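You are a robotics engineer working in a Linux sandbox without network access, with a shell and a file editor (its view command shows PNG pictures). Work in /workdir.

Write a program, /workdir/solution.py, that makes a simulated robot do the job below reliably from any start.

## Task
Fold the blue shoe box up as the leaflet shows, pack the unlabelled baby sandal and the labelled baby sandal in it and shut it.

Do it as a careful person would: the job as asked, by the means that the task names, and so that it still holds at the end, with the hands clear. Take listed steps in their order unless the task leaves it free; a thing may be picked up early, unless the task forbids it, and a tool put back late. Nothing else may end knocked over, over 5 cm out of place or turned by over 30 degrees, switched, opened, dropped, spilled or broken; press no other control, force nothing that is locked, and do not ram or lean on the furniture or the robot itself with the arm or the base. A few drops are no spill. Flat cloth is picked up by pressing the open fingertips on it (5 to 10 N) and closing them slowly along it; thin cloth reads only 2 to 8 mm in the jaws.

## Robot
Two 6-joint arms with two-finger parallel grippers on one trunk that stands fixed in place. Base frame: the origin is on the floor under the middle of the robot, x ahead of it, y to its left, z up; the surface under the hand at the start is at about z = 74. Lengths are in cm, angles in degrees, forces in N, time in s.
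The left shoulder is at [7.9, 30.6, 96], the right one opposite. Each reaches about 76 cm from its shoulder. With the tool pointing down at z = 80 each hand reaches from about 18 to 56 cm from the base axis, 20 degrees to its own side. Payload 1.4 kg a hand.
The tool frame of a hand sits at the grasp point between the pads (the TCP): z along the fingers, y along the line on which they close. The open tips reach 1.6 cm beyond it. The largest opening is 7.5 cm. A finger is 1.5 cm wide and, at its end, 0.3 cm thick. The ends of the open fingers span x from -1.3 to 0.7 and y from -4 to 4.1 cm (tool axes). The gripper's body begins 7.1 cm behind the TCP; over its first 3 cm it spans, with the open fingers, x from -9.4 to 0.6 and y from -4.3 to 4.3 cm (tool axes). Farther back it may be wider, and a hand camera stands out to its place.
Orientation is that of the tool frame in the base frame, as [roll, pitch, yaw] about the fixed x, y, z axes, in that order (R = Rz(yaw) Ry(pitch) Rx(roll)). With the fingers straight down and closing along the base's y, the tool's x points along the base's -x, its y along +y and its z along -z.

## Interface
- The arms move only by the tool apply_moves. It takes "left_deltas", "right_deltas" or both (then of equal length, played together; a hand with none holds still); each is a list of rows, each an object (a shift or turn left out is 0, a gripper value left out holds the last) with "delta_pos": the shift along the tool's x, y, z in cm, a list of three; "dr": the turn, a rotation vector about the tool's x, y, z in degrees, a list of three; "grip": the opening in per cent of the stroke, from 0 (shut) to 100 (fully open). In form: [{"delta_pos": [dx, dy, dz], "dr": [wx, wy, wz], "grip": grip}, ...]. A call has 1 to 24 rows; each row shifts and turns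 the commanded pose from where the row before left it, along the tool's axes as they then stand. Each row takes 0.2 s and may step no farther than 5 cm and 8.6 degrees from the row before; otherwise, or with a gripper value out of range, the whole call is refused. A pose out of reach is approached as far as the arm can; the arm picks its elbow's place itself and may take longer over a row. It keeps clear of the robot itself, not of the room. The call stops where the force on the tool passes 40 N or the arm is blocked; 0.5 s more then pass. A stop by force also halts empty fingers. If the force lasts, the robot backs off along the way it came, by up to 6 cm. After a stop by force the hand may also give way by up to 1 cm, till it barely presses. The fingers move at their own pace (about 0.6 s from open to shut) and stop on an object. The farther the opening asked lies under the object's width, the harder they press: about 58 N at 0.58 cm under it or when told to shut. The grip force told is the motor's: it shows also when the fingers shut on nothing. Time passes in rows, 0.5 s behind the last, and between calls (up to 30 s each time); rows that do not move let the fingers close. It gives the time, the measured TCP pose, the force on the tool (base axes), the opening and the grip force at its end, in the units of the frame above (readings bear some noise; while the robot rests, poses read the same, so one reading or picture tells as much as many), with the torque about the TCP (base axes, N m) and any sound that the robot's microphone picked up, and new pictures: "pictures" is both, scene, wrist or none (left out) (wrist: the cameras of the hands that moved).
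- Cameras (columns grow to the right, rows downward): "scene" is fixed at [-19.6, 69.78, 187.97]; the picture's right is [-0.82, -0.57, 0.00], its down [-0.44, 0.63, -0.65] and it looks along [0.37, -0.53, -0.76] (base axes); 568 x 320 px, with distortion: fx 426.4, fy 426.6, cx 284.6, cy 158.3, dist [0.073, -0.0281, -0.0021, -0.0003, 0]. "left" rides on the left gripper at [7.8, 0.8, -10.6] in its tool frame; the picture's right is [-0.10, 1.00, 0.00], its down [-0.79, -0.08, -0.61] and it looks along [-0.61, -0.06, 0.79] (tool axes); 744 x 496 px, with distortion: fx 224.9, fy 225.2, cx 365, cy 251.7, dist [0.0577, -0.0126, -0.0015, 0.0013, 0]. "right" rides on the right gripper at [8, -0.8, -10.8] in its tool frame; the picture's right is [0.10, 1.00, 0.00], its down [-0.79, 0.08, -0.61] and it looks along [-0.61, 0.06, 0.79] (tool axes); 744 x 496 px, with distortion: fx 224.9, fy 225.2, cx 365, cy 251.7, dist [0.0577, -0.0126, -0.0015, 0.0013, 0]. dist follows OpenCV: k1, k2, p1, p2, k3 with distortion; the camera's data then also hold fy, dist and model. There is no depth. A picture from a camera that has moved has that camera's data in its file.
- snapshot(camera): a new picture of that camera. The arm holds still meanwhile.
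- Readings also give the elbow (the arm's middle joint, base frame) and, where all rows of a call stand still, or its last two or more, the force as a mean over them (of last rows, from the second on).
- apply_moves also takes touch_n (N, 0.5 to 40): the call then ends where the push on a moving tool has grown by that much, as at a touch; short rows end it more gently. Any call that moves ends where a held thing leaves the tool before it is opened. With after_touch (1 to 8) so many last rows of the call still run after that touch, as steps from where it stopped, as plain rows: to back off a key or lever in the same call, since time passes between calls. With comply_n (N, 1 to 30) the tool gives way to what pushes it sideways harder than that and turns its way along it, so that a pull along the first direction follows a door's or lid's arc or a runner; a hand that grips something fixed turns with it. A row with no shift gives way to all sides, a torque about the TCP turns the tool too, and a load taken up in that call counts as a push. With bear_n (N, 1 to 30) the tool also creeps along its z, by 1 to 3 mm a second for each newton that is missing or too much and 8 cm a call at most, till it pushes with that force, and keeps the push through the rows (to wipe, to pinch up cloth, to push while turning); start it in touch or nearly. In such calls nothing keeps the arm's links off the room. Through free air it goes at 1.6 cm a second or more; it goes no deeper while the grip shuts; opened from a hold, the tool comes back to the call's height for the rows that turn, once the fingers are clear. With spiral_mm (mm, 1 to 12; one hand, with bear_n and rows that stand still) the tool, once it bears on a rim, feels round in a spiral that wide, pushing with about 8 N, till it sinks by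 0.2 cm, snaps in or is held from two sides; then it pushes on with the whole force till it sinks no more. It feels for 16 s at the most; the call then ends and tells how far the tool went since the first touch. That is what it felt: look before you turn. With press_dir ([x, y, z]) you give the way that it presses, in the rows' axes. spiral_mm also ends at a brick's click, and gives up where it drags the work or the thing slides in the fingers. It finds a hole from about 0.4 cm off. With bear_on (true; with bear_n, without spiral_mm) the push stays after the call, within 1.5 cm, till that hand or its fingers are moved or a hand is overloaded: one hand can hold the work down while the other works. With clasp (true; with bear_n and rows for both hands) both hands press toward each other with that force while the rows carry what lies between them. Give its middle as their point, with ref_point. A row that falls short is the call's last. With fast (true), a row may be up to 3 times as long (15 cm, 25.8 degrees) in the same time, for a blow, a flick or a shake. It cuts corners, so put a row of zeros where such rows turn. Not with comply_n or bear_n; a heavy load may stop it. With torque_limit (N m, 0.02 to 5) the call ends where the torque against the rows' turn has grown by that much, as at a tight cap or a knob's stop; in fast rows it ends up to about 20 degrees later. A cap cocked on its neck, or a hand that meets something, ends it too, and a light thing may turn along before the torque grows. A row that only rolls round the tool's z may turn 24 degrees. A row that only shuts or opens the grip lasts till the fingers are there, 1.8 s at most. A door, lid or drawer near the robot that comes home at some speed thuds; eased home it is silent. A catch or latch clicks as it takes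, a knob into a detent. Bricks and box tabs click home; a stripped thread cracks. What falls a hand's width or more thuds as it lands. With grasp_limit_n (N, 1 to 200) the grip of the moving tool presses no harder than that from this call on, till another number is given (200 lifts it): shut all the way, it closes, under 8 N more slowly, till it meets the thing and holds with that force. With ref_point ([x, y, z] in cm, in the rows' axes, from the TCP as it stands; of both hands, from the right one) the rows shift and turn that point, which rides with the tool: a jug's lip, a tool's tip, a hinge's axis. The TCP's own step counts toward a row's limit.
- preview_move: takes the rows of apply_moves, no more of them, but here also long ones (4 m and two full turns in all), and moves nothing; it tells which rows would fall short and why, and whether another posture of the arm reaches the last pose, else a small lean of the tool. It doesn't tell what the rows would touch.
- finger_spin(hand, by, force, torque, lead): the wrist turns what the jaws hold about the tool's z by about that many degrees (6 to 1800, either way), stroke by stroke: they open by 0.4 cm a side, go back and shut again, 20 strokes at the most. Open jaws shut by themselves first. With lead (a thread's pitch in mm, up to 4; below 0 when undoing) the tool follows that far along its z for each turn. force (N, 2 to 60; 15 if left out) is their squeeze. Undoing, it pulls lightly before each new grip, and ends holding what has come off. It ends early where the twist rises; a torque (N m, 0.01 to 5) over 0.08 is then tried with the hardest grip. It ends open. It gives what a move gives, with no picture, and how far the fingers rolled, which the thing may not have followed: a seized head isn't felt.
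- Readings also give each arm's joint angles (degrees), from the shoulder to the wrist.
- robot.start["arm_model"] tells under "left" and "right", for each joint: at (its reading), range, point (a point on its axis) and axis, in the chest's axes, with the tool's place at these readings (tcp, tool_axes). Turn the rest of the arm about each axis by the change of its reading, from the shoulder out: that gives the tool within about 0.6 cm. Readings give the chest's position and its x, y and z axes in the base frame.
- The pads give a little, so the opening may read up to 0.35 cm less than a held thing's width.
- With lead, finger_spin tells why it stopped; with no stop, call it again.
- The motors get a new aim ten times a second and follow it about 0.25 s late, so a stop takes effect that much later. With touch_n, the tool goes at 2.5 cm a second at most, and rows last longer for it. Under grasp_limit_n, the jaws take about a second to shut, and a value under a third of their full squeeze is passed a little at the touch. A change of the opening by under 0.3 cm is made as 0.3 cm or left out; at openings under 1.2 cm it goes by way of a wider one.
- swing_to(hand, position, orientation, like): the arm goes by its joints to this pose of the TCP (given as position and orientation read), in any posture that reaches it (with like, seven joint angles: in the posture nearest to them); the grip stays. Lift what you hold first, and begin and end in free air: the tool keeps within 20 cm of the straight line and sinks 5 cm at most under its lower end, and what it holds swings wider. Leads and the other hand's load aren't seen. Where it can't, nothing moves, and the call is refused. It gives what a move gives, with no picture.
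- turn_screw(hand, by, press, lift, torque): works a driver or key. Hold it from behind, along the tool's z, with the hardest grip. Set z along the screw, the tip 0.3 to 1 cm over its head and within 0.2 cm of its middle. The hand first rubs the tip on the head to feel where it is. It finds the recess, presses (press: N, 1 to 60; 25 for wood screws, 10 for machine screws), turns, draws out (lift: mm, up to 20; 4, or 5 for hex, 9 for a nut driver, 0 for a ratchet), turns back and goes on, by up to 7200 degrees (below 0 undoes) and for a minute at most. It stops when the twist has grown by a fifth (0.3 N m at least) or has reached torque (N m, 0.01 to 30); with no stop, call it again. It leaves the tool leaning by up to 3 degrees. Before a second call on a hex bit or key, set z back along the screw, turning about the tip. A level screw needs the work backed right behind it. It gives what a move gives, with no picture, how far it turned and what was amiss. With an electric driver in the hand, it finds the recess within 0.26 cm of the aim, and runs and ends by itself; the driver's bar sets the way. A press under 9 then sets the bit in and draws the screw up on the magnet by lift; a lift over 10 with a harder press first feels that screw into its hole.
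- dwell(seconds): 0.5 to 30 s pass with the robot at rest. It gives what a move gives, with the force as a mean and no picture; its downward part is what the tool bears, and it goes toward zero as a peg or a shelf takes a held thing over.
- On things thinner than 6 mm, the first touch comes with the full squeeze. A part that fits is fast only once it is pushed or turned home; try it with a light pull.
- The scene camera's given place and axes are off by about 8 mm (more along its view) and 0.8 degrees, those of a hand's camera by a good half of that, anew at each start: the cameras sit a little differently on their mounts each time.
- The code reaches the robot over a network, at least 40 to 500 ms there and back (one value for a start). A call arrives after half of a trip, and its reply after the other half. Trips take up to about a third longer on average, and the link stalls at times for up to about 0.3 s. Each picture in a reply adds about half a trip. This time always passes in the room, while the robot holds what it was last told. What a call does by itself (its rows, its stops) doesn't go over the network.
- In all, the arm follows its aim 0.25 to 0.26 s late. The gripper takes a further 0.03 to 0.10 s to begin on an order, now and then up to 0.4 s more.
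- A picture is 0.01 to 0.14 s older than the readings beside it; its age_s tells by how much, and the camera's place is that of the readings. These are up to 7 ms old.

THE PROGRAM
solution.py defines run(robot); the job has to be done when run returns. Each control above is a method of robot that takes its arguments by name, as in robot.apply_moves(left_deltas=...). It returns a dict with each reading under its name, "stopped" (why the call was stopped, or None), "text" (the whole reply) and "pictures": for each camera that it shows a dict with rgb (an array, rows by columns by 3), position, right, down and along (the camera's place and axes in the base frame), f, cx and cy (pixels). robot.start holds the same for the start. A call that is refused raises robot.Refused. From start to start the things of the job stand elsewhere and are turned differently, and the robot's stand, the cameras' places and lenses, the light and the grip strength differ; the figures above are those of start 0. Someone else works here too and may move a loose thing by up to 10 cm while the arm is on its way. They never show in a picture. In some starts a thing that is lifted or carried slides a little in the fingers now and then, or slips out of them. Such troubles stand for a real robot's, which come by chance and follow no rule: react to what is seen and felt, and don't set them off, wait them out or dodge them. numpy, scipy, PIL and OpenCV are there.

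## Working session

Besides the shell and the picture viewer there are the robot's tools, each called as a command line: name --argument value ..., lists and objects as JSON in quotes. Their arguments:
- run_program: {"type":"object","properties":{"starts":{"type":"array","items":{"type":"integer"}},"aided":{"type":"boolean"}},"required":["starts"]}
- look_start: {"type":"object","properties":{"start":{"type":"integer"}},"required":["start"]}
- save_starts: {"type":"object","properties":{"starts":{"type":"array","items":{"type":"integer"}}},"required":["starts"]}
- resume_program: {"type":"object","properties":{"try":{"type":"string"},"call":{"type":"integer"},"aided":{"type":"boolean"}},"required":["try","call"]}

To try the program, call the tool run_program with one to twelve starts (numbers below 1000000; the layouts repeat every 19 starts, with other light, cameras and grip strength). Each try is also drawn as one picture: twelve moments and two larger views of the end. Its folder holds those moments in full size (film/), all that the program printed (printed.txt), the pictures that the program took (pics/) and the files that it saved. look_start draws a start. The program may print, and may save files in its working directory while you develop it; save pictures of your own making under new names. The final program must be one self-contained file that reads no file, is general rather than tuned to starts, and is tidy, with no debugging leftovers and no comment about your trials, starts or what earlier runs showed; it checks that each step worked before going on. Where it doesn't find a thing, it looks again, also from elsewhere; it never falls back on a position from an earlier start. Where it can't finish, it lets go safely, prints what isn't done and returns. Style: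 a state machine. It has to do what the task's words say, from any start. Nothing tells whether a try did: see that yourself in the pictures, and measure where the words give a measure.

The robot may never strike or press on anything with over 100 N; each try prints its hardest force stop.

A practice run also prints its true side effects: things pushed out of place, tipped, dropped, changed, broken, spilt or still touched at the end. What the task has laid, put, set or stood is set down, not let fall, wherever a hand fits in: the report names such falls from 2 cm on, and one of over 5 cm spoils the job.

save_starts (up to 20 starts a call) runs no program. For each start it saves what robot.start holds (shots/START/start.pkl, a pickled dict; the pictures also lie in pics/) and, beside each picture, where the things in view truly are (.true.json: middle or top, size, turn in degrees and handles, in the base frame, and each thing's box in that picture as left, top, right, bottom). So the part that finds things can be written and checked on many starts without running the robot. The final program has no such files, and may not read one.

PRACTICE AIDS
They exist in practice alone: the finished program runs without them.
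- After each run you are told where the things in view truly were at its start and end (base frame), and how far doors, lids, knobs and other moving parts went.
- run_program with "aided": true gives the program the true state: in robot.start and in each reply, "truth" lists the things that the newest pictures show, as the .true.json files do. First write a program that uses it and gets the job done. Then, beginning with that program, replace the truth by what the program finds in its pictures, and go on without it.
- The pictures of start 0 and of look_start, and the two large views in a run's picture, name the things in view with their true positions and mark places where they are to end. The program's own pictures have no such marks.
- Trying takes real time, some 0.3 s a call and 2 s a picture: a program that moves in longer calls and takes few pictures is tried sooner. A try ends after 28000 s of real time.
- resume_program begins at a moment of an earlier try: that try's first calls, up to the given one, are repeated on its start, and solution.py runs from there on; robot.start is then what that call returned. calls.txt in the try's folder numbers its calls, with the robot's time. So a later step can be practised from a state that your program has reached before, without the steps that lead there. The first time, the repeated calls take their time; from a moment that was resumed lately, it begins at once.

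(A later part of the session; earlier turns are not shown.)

```bash
cd /workdir; wc -l s/*; cat mk.py; cat final.py; cat lg.sh; ls runs | tail -20
```

```text
  168 s/a_math.py
  190 s/b_arms.py
  176 s/c_model.py
  256 s/d_fit.py
   54 s/e_sandal.py
  255 s/f_hands.py
  391 s/g_fold.py
  422 s/h_job.py
  120 s/z_dev.py
 2032 total
import sys,base64,pickle,glob,re,zlib
# mk.py 'python body of main(j)' [run checkpoint]   (GO = j.work(State[j.state]))
body=sys.argv[1].replace('GO','j.work(State[j.state])'); state='None'
if body.endswith('.py'): body=open(body).read()
else: body='def main(j):\n'+''.join('    '+l+'\n' for l in body.split('\n'))
if len(sys.argv)>2:
    run,name=sys.argv[2:4]; f=sorted(glob.glob(f'runs/{run}*/{name}*.ck'))[0]; run=f.rsplit('/',1)[0]; b=open(f,'rb').read(); state=repr(base64.b64encode(zlib.compress(b)).decode()); t=pickle.loads(b)['time']
    print(f,[l.strip() for l in open(f'{run}/calls.txt') if abs(float(l.split()[1])-t)<0.06])
open('solution.py','w').write(''.join(open(f).read() for f in sorted(glob.glob('s/[a-z]_*.py')))+f'STATE={state}\n'+body)
import glob,re,ast
src=''.join(open(f).read() for f in sorted(glob.glob('/workdir/s/[a-y]_*.py')))
out=[l for l in src.split('\n') if not (l.endswith('# dev') or re.match(r'\s+self\.(note|save|seen)\(',l))]
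src='\n'.join(out); ast.parse(src); open('/workdir/solution.py','w').write(src)
print(len(out),'lines; longest',max(map(len,out)))
#!/bin/bash
# lg.sh RUN regex width lines
for d in /workdir/runs/$1*/; do echo "== $(basename $d) $(date +%T)"; grep -E "${2:-.}" $d/log.txt | grep -vE "KEY.* (stop|joints allow)" | sed -E 's/ (IW|WT|FW|NS|FS|NFE|FFE|NBE|FBE)=(8[6-9]|9[0-2])\b//g; s/; the commanded pose is now the measured one//; s/-0\.0\b/0/g; s/\( /(/g' | cut -c1-${3:-200} | head -${4:-70}; done
083_start6
084_start6
085_start1
085_start3
085_start4
085_start5
086_start4
086_start5
086_start7
086_start9
087_start7
088_start7
089_start10
089_start11
089_start12
089_start13
090_start10
090_start11
090_start12
090_start13
```

```bash
cd /workdir; cat s/a_math.py s/b_arms.py
```

```text
"""Folds the blue shoe box up, packs the two baby sandals in it and shuts it.

Lengths are in cm, angles in degrees, forces in N. The box frame lies in the middle of
the base, with y toward the lid and x toward the side that is farther from the robot.
"""
from collections import Counter
from contextlib import suppress
from enum import Enum
from typing import NamedTuple

import cv2
import numpy as np
from scipy.optimize import least_squares
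from scipy.spatial.transform import Rotation


class Trouble(Exception):
    """A step did not work."""


def require(condition, complaint):
    if not condition:
        raise Trouble(complaint)


# ---------------------------------------------------------------- vectors and turns

def vec(*parts):
    return np.array(parts, float)


def unit(v):
    return np.asarray(v, float) / np.linalg.norm(v)


def cos_sin(angle):
    return np.cos(np.radians(angle)), np.sin(np.radians(angle))


def rot_x(angle):
    c, s = cos_sin(angle)
    return np.array([[1, 0, 0], [0, c, -s], [0, s, c]])


def rot_y(angle):
    c, s = cos_sin(angle)
    return np.array([[c, 0, s], [0, 1, 0], [-s, 0, c]])


def rot_z(angle):
    c, s = cos_sin(angle)
    return np.array([[c, -s, 0], [s, c, 0], [0, 0, 1]])


def from_rotvec(turn):
    return cv2.Rodrigues(np.radians(turn))[0]


def to_rotvec(R):
    return np.degrees(Rotation.from_matrix(R).as_rotvec())


def bearing(v):
    return np.degrees(np.arctan2(v[1], v[0]))


def wrap(angle, period=360):
    return (angle + period / 2) % period - period / 2


def sweep(first, last, step):
    """Evenly spaced values from first to last, at most one step apart."""
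    return np.linspace(first, last, int(abs(last - first) / step) + 2)


UP = vec(0, 0, 1)
DOWN = np.diag([-1.0, 1.0, -1.0])


def facing(heading, tilt=0, lean=0):
    """Tool pointing down with its body toward the heading and its camera opposite.

    A tilt takes the fingertips toward the heading, a lean to the left of it.
    """
    return rot_z(heading) @ rot_y(-tilt) @ rot_x(lean) @ DOWN


# ---------------------------------------------------------------- arm kinematics

SIDE = {'left': 1, 'right': -1}
OTHER = {'left': 'right', 'right': 'left'}
UPPER_ARM, FOREARM, WRIST_LINK = 26.4, vec(24.5, 0, 6), 7.4
FOREARM_RISE = np.degrees(np.arctan2(FOREARM[2], FOREARM[0]))
WRIST_TO_TCP = vec(4.4, 0, 16.63)
JOINT_MIN = vec(-144, -84, FOREARM_RISE + 12, -84.5, -84.5, -117)
JOINT_MAX = vec(144, 114, 172, 84.5, 84.5, 117)
JOINT_STIFFNESS = vec(80, 80, 80, 10, 10, 10)  # N m per radian
TIP, HEEL, PALM = vec(0, 0, 1.6), vec(-0.7, 0, 1.6), vec(-9.4, 0, -7.1)  # in tool axes


def shoulder(hand):
    return vec(6, 30 * SIDE[hand], 96)


def forward(hand, q):
    """TCP position and tool axes at the joint angles q."""
    R = rot_z(q[0])
    p = shoulder(hand) + 2 * R[:, 0]
    R = R @ rot_y(q[1])
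    p = p + UPPER_ARM * R[:, 2]
    R = R @ rot_y(q[2] - 90)
    p = p + R @ FOREARM
    R = R @ rot_y(q[3] - 90)
    p = p - WRIST_LINK * R[:, 2]
    R = R @ rot_x(q[4]) @ rot_z(q[5]) @ DOWN
    return p + R @ WRIST_TO_TCP, R


def inverse(hand, p, R):
    """Joint angles for a TCP pose; a pose out of reach gives a straight elbow."""
    wrist = p - R @ WRIST_TO_TCP - shoulder(hand)
    swing = bearing(wrist)
    M = rot_z(-swing) @ R @ DOWN
    pitch = bearing((M[2, 2], M[0, 2]))
    c, s = cos_sin(pitch)
    out, up = np.hypot(*wrist[:2]) - 2 + WRIST_LINK * s, wrist[2] + WRIST_LINK * c
    fore = np.linalg.norm(FOREARM)
    cosine = (out ** 2 + up ** 2 - UPPER_ARM ** 2 - fore ** 2) / (2 * UPPER_ARM * fore)
    bend = np.degrees(np.arccos(np.clip(cosine, -1, 1)))
    c, s = cos_sin(bend)
    lift = bearing((up, out)) - bearing((UPPER_ARM + fore * c, fore * s))
    elbow = bend + FOREARM_RISE
    return vec(swing, lift, elbow, pitch + 180 - lift - elbow,
               np.degrees(np.arcsin(np.clip(-M[1, 2], -1, 1))), bearing((M[1, 1], M[1, 0])))


def joint_margin(q):
    return min((q - JOINT_MIN).min(), (JOINT_MAX - q).min())


def joint_give(hand, q, point, force):
    """How far the soft joints yield when this tool point exerts the force."""
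    def place(angles):
        p, R = forward(hand, angles)
        return (p + R @ point) / 100
    jacobian = np.array([place(q + 1e-3 * e) - place(q) for e in np.eye(6)]) / np.radians(1e-3)
    return np.degrees(jacobian @ force / JOINT_STIFFNESS)


def tilted(hand, p, R, most):
    """Tool axes at p that tilt the fingers farther and farther away from the shoulder."""
    axis = unit(np.cross(p - shoulder(hand), UP))
    return (from_rotvec(axis * tilt) @ R for tilt in range(0, most + 1, 2))


def within_reach(hand, p, R, margin=8):
    """The tool axes, tilted as far as the arm needs to get the fingertips to p."""
    for axes in tilted(hand, p, R, 48):
        q = inverse(hand, p - axes @ TIP, axes)
        if q[2] > JOINT_MIN[2] + margin and q[3] < JOINT_MAX[3] - margin / 2:
            break
    return axes


def outward(hand, p):
    """The heading that needs no roll of the wrist at p."""
    return bearing(p - shoulder(hand))


# ---------------------------------------------------------------- moving the arms

FLIP = np.diag([1.0, -1.0, 1.0])


def read_pose(reply, hand):
    turn = Rotation.from_euler('xyz', reply[hand + '_orientation'], degrees=True)
    return vec(*reply[hand + '_position']), turn.as_matrix()


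def euler(R):
    return Rotation.from_matrix(R).as_euler('xyz', degrees=True).tolist()


def blend(a, b, part):
    """The pose that lies this part of the way from a to b."""
    return a[0] + (b[0] - a[0]) * part, a[1] @ from_rotvec(to_rotvec(a[1].T @ b[1]) * part)


def rows_between(a, b, step=4.8, turn=8.4):
    return int(max(np.linalg.norm(b[0] - a[0]) / step,
                   np.linalg.norm(to_rotvec(a[1].T @ b[1])) / turn)) + 1


class Arms:
    """Moves the hands in true poses, which differ from the readings by joint offsets.

    With `mirrored` set, left and right change places in all that goes in or out.
    """

    def __init__(self, robot):
        self.robot, self.mirrored, self.clicks = robot, False, 0
        self.offset = {hand: np.zeros(6) for hand in SIDE}
        self.adrift = set()  # after a stop, a hand's commanded pose is known only roughly
        self.take(robot.start)
        self.sent = dict(self.read)

    def mirror(self):
        self.mirrored = True
        self.take(self.reply)
        self.sent = {hand: self.reflect(self.sent[OTHER[hand]]) for hand in SIDE}

    def real(self, hand):
        return OTHER[hand] if self.mirrored else hand

    def reflect(self, pose):
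        return (FLIP @ pose[0], FLIP @ pose[1] @ FLIP) if self.mirrored else pose

    def take(self, reply):
        self.reply = reply
        self.clicks += reply.get('heard', '').count('click')
        self.read = {h: self.reflect(read_pose(reply, self.real(h))) for h in SIDE}
        self.width = {h: reply[self.real(h) + '_width'] for h in SIDE}

    def joints(self, hand):
        return inverse(hand, *self.read[hand])

    def true_pose(self, hand, pose):
        return forward(hand, inverse(hand, *pose) + self.offset[hand])

    def at(self, hand, point=TIP):
        p, R = self.true_pose(hand, self.read[hand])
        return p + R @ point

    def axes(self, hand):
        return self.true_pose(hand, self.read[hand])[1]

    def order(self, hand, point, p, R, force=None):
        """The pose to ask for so that the tool point rests at p and exerts the force.

        At the end of its reach the tool is rolled or tilted by a few degrees.
        """
        roll = inverse(hand, p - R @ point, R)[5] - self.offset[hand][5]
        R = R @ rot_z(np.sign(roll) * np.clip(abs(roll) + 3 - JOINT_MAX[5], 0, 14))
        for axes in tilted(hand, p, R, 14):
            q = inverse(hand, p - axes @ point, axes)
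            if force is not None:
                q = q + joint_give(hand, q, point, force)
            if joint_margin(q - self.offset[hand]) >= 0.5:
                return forward(hand, q - self.offset[hand])
        raise Trouble('the %s hand cannot reach its goal' % self.real(hand))

    def swing(self, hand, p, R):
        pose = self.order(hand, TIP, p, R)
        p, R = self.reflect(pose)
        self.take(self.robot.swing_to(hand=self.real(hand), position=p.tolist(),
                                      orientation=euler(R)))
        self.sent[hand] = pose
        self.adrift.discard(hand)

    def rows(self, chain, grip):
        """The rows that lead through a chain of poses; grip is an opening in cm."""
        chain = [self.reflect(pose) for pose in chain]
        jaws = {} if grip is None else {'grip': min(grip / 7.5, 1) * 100}
        return [{'delta_pos': (a[1].T @ (b[0] - a[0])).tolist(),
                 'dr': to_rotvec(a[1].T @ b[1]).tolist(), **jaws} for a, b in zip(chain, chain[1:])]

    def play(self, paths, grip=None, rest=0, **options):
        """Sends the hands through equally long lists of poses, and rests for some rows."""
        chains = {hand: [self.sent[hand]] for hand in paths}
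        for goals in zip(*paths.values()):
            legs = {hand: (chains[hand][-1], goal) for hand, goal in zip(paths, goals)}
            count = max(rows_between(*leg) for leg in legs.values())
            for hand, leg in legs.items():
                chains[hand] += [blend(*leg, (i + 1) / count) for i in range(count)]
        for first in range(0, len(chains[hand]) + rest - 1, 24):
            parts = {hand: (chain + chain[-1:] * rest)[first:first + 25]
                     for hand, chain in chains.items()}
            rows = {self.real(hand) + '_deltas': self.rows(parts[hand], grip) for hand in paths}
            self.take(self.robot.apply_moves(**rows, **options))
            self.sent.update({hand: part[-1] for hand, part in parts.items()})
            if self.reply['stopped']:
                self.recover(paths)
                first += np.argmin([np.linalg.norm(p - self.sent[hand][0]) for p, _ in parts[hand]])
                self.play({hand: chain[first:] or chain[-1:] for hand, chain in chains.items()},
                          grip, rest, **options)
                return
            if any('reach' in key for key in self.reply):
                self.sent.update({hand: self.read[hand] for hand in paths})
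                raise Trouble('a move fell short')

    def recover(self, moved):
        """A stop relaxes both arms; the one that held still takes up its push again.

        Only a stop because something left the jaws is passed over: the steps check their grip.
        """
        why, before, self.sent = self.reply['stopped'], self.sent, dict(self.read)
        self.adrift = set(SIDE)
        require('held thing' in why, 'a move ended early: ' + why)
        for hand in set(SIDE) - set(moved):
            self.play({hand: [blend(self.read[hand], before[hand], part) for part in (0.4, 0.7, 1)]})

    def follow(self, hand, stops, point=TIP, **options):
        """Takes a tool point through stops of (place, axes) or (place, axes, force)."""
        self.play({hand: [self.order(hand, point, *stop) for stop in stops]}, **options)

    def settle(self, hand, p, R, point=TIP):
        """Makes up for what friction has left the hand short of p, along the table."""
        aim = p
        for _ in range(2):
            short = (p - self.at(hand, point)) * (1, 1, 0)
            if np.linalg.norm(short) > 0.4:
                aim = aim + short / max(np.linalg.norm(short) / 1.5, 1)
                self.follow(hand, [(aim, R)], point, rest=2)

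    def line(self, hand, p, R, **options):
        """Goes straight to p, while the tool turns the way that the joints allow."""
        start, goal = self.sent[hand], self.order(hand, TIP, p, R)
        a, b = inverse(hand, *start), inverse(hand, *goal)
        count = max(rows_between(start, goal, 3, 7), int(abs(b - a)[5] / 7))
        self.play({hand: [(blend(start, goal, part)[0], forward(hand, a + (b - a) * part)[1])
                          for part in np.arange(1, count + 1) / count]}, **options)

    def travel(self, hand, p, R, point=TIP, height=0, **options):
        """Goes to p by the joints, with the fingertips at least this high on the way."""
        start, goal = self.sent[hand], self.order(hand, point, p, R)
        marks = [inverse(hand, *start)]
        for pose in (start, goal):
            tip = pose[0] + pose[1] @ TIP
            if tip[2] < height:
                tip[2] = height
                lifted = within_reach(hand, tip, pose[1], margin=2)
                marks.append(inverse(hand, tip - lifted @ TIP, lifted))
        marks.append(inverse(hand, *goal))
        path = []
        for a, b in zip(marks, marks[1:]):
            count = max(rows_between(forward(hand, a), forward(hand, b), 4.3, 7.5),
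                        int(abs(b - a).max() / 8) + 1)
            path += [forward(hand, a + (b - a) * (i + 1) / count) for i in range(count)]
        self.play({hand: path}, **options)

    def jaws(self, hand, opening, **options):
        self.play({hand: [self.sent[hand]]}, grip=opening, rest=2, **options)

    def wait(self, seconds):
        self.take(self.robot.dwell(seconds=seconds))

    def picture(self, name):
        """A new picture of a hand's camera or of the scene, with its camera."""
        real = self.real(name) if name in SIDE else name
        shot = self.robot.snapshot(camera=real)['pictures'][real]
        return self.seen(shot)

    def seen(self, shot):
        camera = Camera.of(shot)
        if self.mirrored:
            return np.ascontiguousarray(shot['rgb'][:, ::-1]), camera.mirrored()
        return shot['rgb'], camera
```

```bash
cd /workdir; cat s/e_sandal.py s/f_hands.py
```

```text
# ---------------------------------------------------------------- seeing the sandals

def stadium(half_length, radius, height):
    c, s = cos_sin(np.arange(7.5, 360, 15))
    return np.column_stack([np.sign(c) * (half_length - radius) + radius * c, radius * s,
                            np.full(len(c), height)])


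SANDAL = np.vstack([stadium(6.7, 2.8, 0.3), stadium(6.7, 2.8, 1.6), stadium(5.6, 2, 4.3)])


class Sandal(NamedTuple):
    """The spot under a sandal's middle, the heading of its length, and how much of it shows."""
    p: np.ndarray
    heading: float
    area: float

    def spine(self):
        return self.p + np.outer(np.linspace(-4, 4, 5), rot_z(self.heading)[:, 0])


def on_level(camera, pixels, z):
    rays = camera.rays(pixels)
    return camera.p + rays * ((z - camera.p[2]) / np.minimum(rays[:, 2:], -0.05))


def see_sandals(view, table):
    """The sandals in a view, each fitted to the outline of a green patch."""
    camera, found = view.camera, []
    mask = cv2.morphologyEx(view.green.astype(np.uint8), cv2.MORPH_OPEN, np.ones((2, 2)))
    count, labels = cv2.connectedComponents(cv2.dilate(mask, np.ones((7, 7))))
    ways = np.column_stack(cos_sin(np.arange(0, 360, 15)))
    for label in range(1, count):
        patch = (labels == label) & (mask > 0)
        if patch.sum() < 40:
            continue
        pixels = cv2.convexHull(np.argwhere(patch)[:, ::-1])[:, 0]
        if view.lime[patch].sum() < 0.2 * cv2.contourArea(pixels):
            continue
        rim = np.float32(on_level(camera, pixels, table + 2.5)[:, :2])
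        (x, y), (a, b), heading = cv2.minAreaRect(rim)
        area = cv2.contourArea(rim)
        if not (25 < area < 260 and 12 < x < 78 and abs(y) < 75):
            continue
        extents = (pixels @ ways.T).max(0)

        def misses(place):
            shape = vec(*place[:2], table) + SANDAL @ rot_z(place[2]).T
            return (camera.project(shape) @ ways.T).max(0) - extents

        place = least_squares(misses, (x, y, heading + 90 * (b > a)), loss='soft_l1', f_scale=3).x
        found.append(Sandal(vec(*place[:2], table), place[2], area))
    return found

# ---------------------------------------------------------------- where the hands work

HOME = {hand: vec(30, 40 * side, 92) for hand, side in SIDE.items()}
BEHIND_LID = vec(30, 34, 100)
WORK_PLACE, INLAND_PLACE, PACK_PLACE = vec(39.5, -12.5, 0), vec(43.5, -12.5, 0), vec(39, -9, -30)
LOOKOUTS = (('right', vec(37, -8, 96), 20), ('right', vec(44, -24, 96), 50),
            ('left', vec(42, 12, 98), -50), ('right', vec(30, -24, 98), 0))


class Hold(NamedTuple):
    """Where the shut left fingers press the card on the table, in the box frame."""
    x: float
    y: float
    heading: float
    tilt: float = 0
    lean: float = 0


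class Stroke(NamedTuple):
    """The right fingers swing an edge up about a hinge, in the box frame."""
    hinge: tuple
    edge: tuple
    heading: float
    tilt: float = 0

    @property
    def length(self):
        return np.linalg.norm(vec(*self.edge) - self.hinge)

    @property
    def out(self):
        return vec(*(vec(*self.edge) - self.hinge), 0) / self.length

    def pad(self, opening):
        """The end of the finger that is farther from the hinge, in tool axes."""
        return TIP + vec(0.6, self.out @ rot_z(self.heading)[:, 1] * opening / 2, 0)

    def axes(self, lean):
        """Tool axes with the top leaning this far toward the hinge."""
        return from_rotvec(np.cross(self.out, UP) * lean) @ facing(self.heading, self.tilt)


class Pinch(NamedTuple):
    """Where the jaws take a panel, and which way the fingers point, on the flat blank.

    With face 1 the tool's y points up from the blank, with face -1 down.
    """
    hand: str
    panel: str
    x: float
    y: float
    way: float
    face: int
    opening: float = 5

    @property
    def axes(self):
        y, z = UP * self.face, rot_z(self.way)[:, 0]
        return np.column_stack([np.cross(y, z), y, z])


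FAR_HOLD = Hold(12.3, 6.5, 70)
NEAR_PRY = Stroke((8.6, -4), (-15.3, -4), 90, 4)
NEAR_HOLD = Hold(-10.8, 4, -100, 18, 10)
FAR_SIDE = Pinch('right', 'far side', 12.6, -4, 160, 1)
RAISING = {'far side': (Hold(-3, 7, 30, 0, -20), Stroke((8.6, -4), (15.3, -4), 90, 15)),
           'near side': (Hold(1.5, 6.5, -30, 25, -21), Stroke((-8.6, -4), (-15.3, -4), 90, 15))}
EAR_HOLD = Hold(0, 35, 10)
EARS = (Pinch('right', 'near front ear', -12.9, -12.5, 0, 1),
        Pinch('right', 'far front ear', 12.9, -12.5, 180, 1),
        Pinch('right', 'far back ear', 12.9, 12.5, 190, -1),
        Pinch('right', 'near back ear', -12.9, 12.5, 0, -1))
FRONT_HOLD = Hold(-0.5, 4.5, -10, 20, -14)
FRONT = Pinch('right', 'front wall', 0, -12.4, 90, 1)
WINGS = (Pinch('left', 'far wing', 12.2, 28.8, -105, -1, 6.5),
         Pinch('left', 'near wing', -12.2, 28.8, -75, 1, 6.5))
FLAP = Pinch('left', 'flap', -2.5, 36.1, -60, -1, 7.5)
TAUT = 1  # the flap is drawn up by this much more, so that the lid's own crease stays straight
SWAYING = 'back wall', 'lid'  # once raised, these rest at another angle after every touch
FRONT_PANELS = 'front wall', 'wall top', 'inner wall'
FRONT_STATES = [dict(zip(FRONT_PANELS, angles)) for angles in (
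    (0, 0, 0), (12, 2, 0), (25, 15, 0), (50, 20, 5), (50, 28, 30), (50, 28, 57), (55, 50, 55),
    (90, 90, 90))]
LID_POSES = [{'back wall': back, 'lid': lid} for back, lid in (
    (16, 2), (24, 2), (32, 4), (26, 16), (40, 25), (55, 30), (50, 47), (70, 47), (88, 45), (88, 65),
    (90, 90))]
LID_STATES = [{'back wall': back, 'lid': lid, 'flap': flap} for back, lid, flap in (
    (90, 90, 90), (90, 80, 90), (88, 68, 60), (88, 68, 30), (88, 58, 45),
    *((back, lid, 60) for back in range(25, 91, 13) for lid in (5, 35, 50)))]


def scan(name, angles):
    return [{name: angle} for angle in angles]


def landing(p, R, force):
    """Stops that come down gently on p and then press on it."""
    return ([(p + z * UP, R) for z in (6, 3.8, 2.4, 1.6, 1, 0.5, 0)]
            + [(p, R, -push * UP) for push in (2, 4, 7, 11, 16) if push < force]
            + [(p, R, -force * UP)])


def backed(hand, p, R, *distances):
    """Stops at these distances behind a pose of the fingertips."""
    places = [p - R[:, 2] * distance for distance in distances]
    return [(place, within_reach(hand, place, R, margin=3)) for place in places]


def raised(hand, p, R, *heights):
    """Stops at these heights above a pose of the fingertips."""
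    return [(p + z * UP, within_reach(hand, p + z * UP, R)) for z in heights]


def upright(hand, p, heading, tilt=0):
    """A stop with the tool as upright as the reach allows."""
    return p, within_reach(hand, p, facing(heading, tilt))


# ---------------------------------------------------------------- looking and moving about

class Workplace:
    """What is known of the arms and the box, and the moves that all steps share."""

    def __init__(self, robot):
        self.arms = Arms(robot)
        self.calibration = Calibration(self.arms)
        self.box = Box(*WORK_PLACE, self.calibration.table)
        self.held = None  # the pose of the left fingers while they press the blank down
        self.tray = None  # where the right hand has the tray while it grips the front wall
        self.taken = None  # the hand that carries a sandal, and where that lay

    def view(self, hand):
        rgb, _ = self.arms.picture(hand)
        return View(rgb, self.calibration.camera(hand, self.arms.joints(hand)))

    def fit(self, view, angles, place=None, loose=()):
        """Fits the box to a view, from its known place or from another."""
        box = self.box if place is None else Box(*place, self.level(0))
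        camera = view.camera.within(box.origin, box.axes)
        swing = np.r_[np.radians(np.cross(UP, camera.p)), UP] * 4
        shift = 1.5 if self.tray is None else 0.5
        spread = vec(shift, shift, 0.3, 0.5, 0.5, 0.1) if self.calibration.views else vec(3, 3, 3, 5, 5, 1)
        slack = {name: 3 for name in HINGES if angles[name]}
        slack.update(dict.fromkeys(SWAYING if angles['back wall'] else (), 5))
        slack.update(dict.fromkeys(loose, 8))
        return Fit(view, camera, angles, np.diag(spread ** 2) + np.outer(swing, swing), slack,
                   NEAR_REACHES if place is None else FAR_REACHES)

    def adopt(self, hand, view, fit):
        """Places the box so that it lies to the fingertips as the fit says."""
        box, tip, turn = self.box, self.arms.at(hand), fit.camera.R @ view.camera.R.T
        box.yaw = bearing(turn[0])
        box.origin[:2] = (tip - box.axes @ (fit.camera.p + turn @ (tip - view.camera.p)))[:2]
        if box.angles['back wall']:
            box.angles.update({name: fit.angles[name] for name in SWAYING})

    def look(self, hand, *scans):
        """Updates the box's place from a new picture; each scan lists guesses at hinge angles."""
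        view, angles = self.view(hand), dict(self.box.angles)
        back = angles['back wall']
        fit = max((self.fit(view, {**angles, 'back wall': back + more})
                   for more in ((0, -9, 9) if back else (0,))), key=score_of)
        for guesses in scans:
            fit = max((self.fit(view, {**angles, **guess}, loose=guess) for guess in guesses),
                      key=score_of)
            angles.update({name: fit.angles[name] for name in guesses[0]})
        self.seen(hand, fit, angles, scans)
        if fit.good:
            self.box.angles = angles
            self.adopt(hand, view, fit)
        require(fit.good or (not scans and (self.held or self.tray is not None)),
                'the box is not where it was')
        return view

    def locate(self, yaws):
        """Searches the table for the box, from one lookout after another."""
        views, box = [View(*self.arms.picture('scene'))], self.box
        shapes = [{**box.angles, **lid} for lid in (LID_POSES if box.angles['back wall'] else [{}])]
        for hand, p, heading in LOOKOUTS:
            self.arms.travel(hand, *upright(hand, p, heading, 12), height=self.clearance(), grip=7.5,
                             rest=2)
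            views.append(self.view(hand))
            fits = []
            for angles in shapes:
                places = best_places(views, angles, self.level(0), np.arange(22, 66, 2),
                                     np.arange(-36, 20, 2), yaws)
                turned = [place for place in places if abs(wrap(place[2] - places[0][2])) > 90]
                fits += [self.fit(views[-1], angles, place) for place in places[:3] + turned[:3]]
            fit = max(fits, key=score_of)
            self.seen(hand, fit, fit.angles, None)
            if fit.sure:
                self.adopt(hand, views[-1], fit)
            self.go_home(hand)
            if fit.sure:
                return
        raise Trouble('the box is nowhere to be seen')

    def survey(self):
        """Calibrates both arms on the flat blank."""
        arms, calibration, box = self.arms, self.calibration, self.box
        calibration.places.append(box.place)
        for hand in SIDE:
            for along, height, tilt, roll in ((8, 19, 5, 0), (8, 12, 20, 60), (0, 10, 10, -60),
                                              (16, 10, 0, 10)):
                p = box.at(0, along, height)
                away = rot_z(outward(hand, p))[:, 0]
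                R = facing(outward(hand, p), tilt) @ rot_z(-roll)
                for p in p + np.outer(range(7, -20, -1), away):
                    if p[0] < 54 and joint_margin(inverse(hand, p - R @ TIP, R)) > 5:
                        break
                arms.travel(hand, p, R, grip=7.5, rest=2)
                calibration.add_view(hand, arms.joints(hand), arms.picture(hand)[0])
            self.go_home(hand)
        require(calibration.solve(), 'the views of the blank do not agree')
        arms.offset = {hand: calibration.errors[hand][:6] for hand in SIDE}
        self.box = Box(*calibration.places[-1], calibration.table)

    def box_near(self, place, tolerance):
        return np.all(abs(self.box.place - place) < tolerance)

    def level(self, height):
        return self.box.origin[2] + height

    def clearance(self):
        """The height at which fingertips pass over the box."""
        return self.level(max(self.box.top() + 3.5, 10))

    def go_home(self, hand):
        height = self.clearance() if hand == 'left' else 0
        self.arms.travel(hand, HOME[hand], DOWN, height=max(height, self.level(14)))
        if hand in self.arms.adrift:
            self.arms.swing(hand, HOME[hand], DOWN)

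    def go_behind_lid(self):
        self.arms.travel('left', *upright('left', BEHIND_LID, 0))

    def pose(self, hand, p, heading, tilt=0, lean=0):
        """Tool axes with a heading in the box frame, tilted further where the reach needs it."""
        return within_reach(hand, p, facing(self.box.yaw + heading, tilt, lean))

    def hover(self, hand, x, y, z, heading, tilt=0, lean=0, grip=7.5):
        p = self.box.at(x, y, z)
        self.arms.travel(hand, p, self.pose(hand, p, heading, tilt, lean),
                         height=min(self.clearance(), p[2]), grip=grip, rest=2)

    def overview(self, *scans):
        self.hover('right', 3, -1, 16, 10, 5)
        self.look('right', *scans)

    def withdraw(self, hand):
        """Opens the jaws a little and draws the hand back along its fingers."""
        arms = self.arms
        arms.follow(hand, backed(hand, arms.at(hand), arms.axes(hand), 0, 0, 0, 3, 6, 8),
                    grip=arms.width[hand] + 3, grasp_limit_n=200)
```

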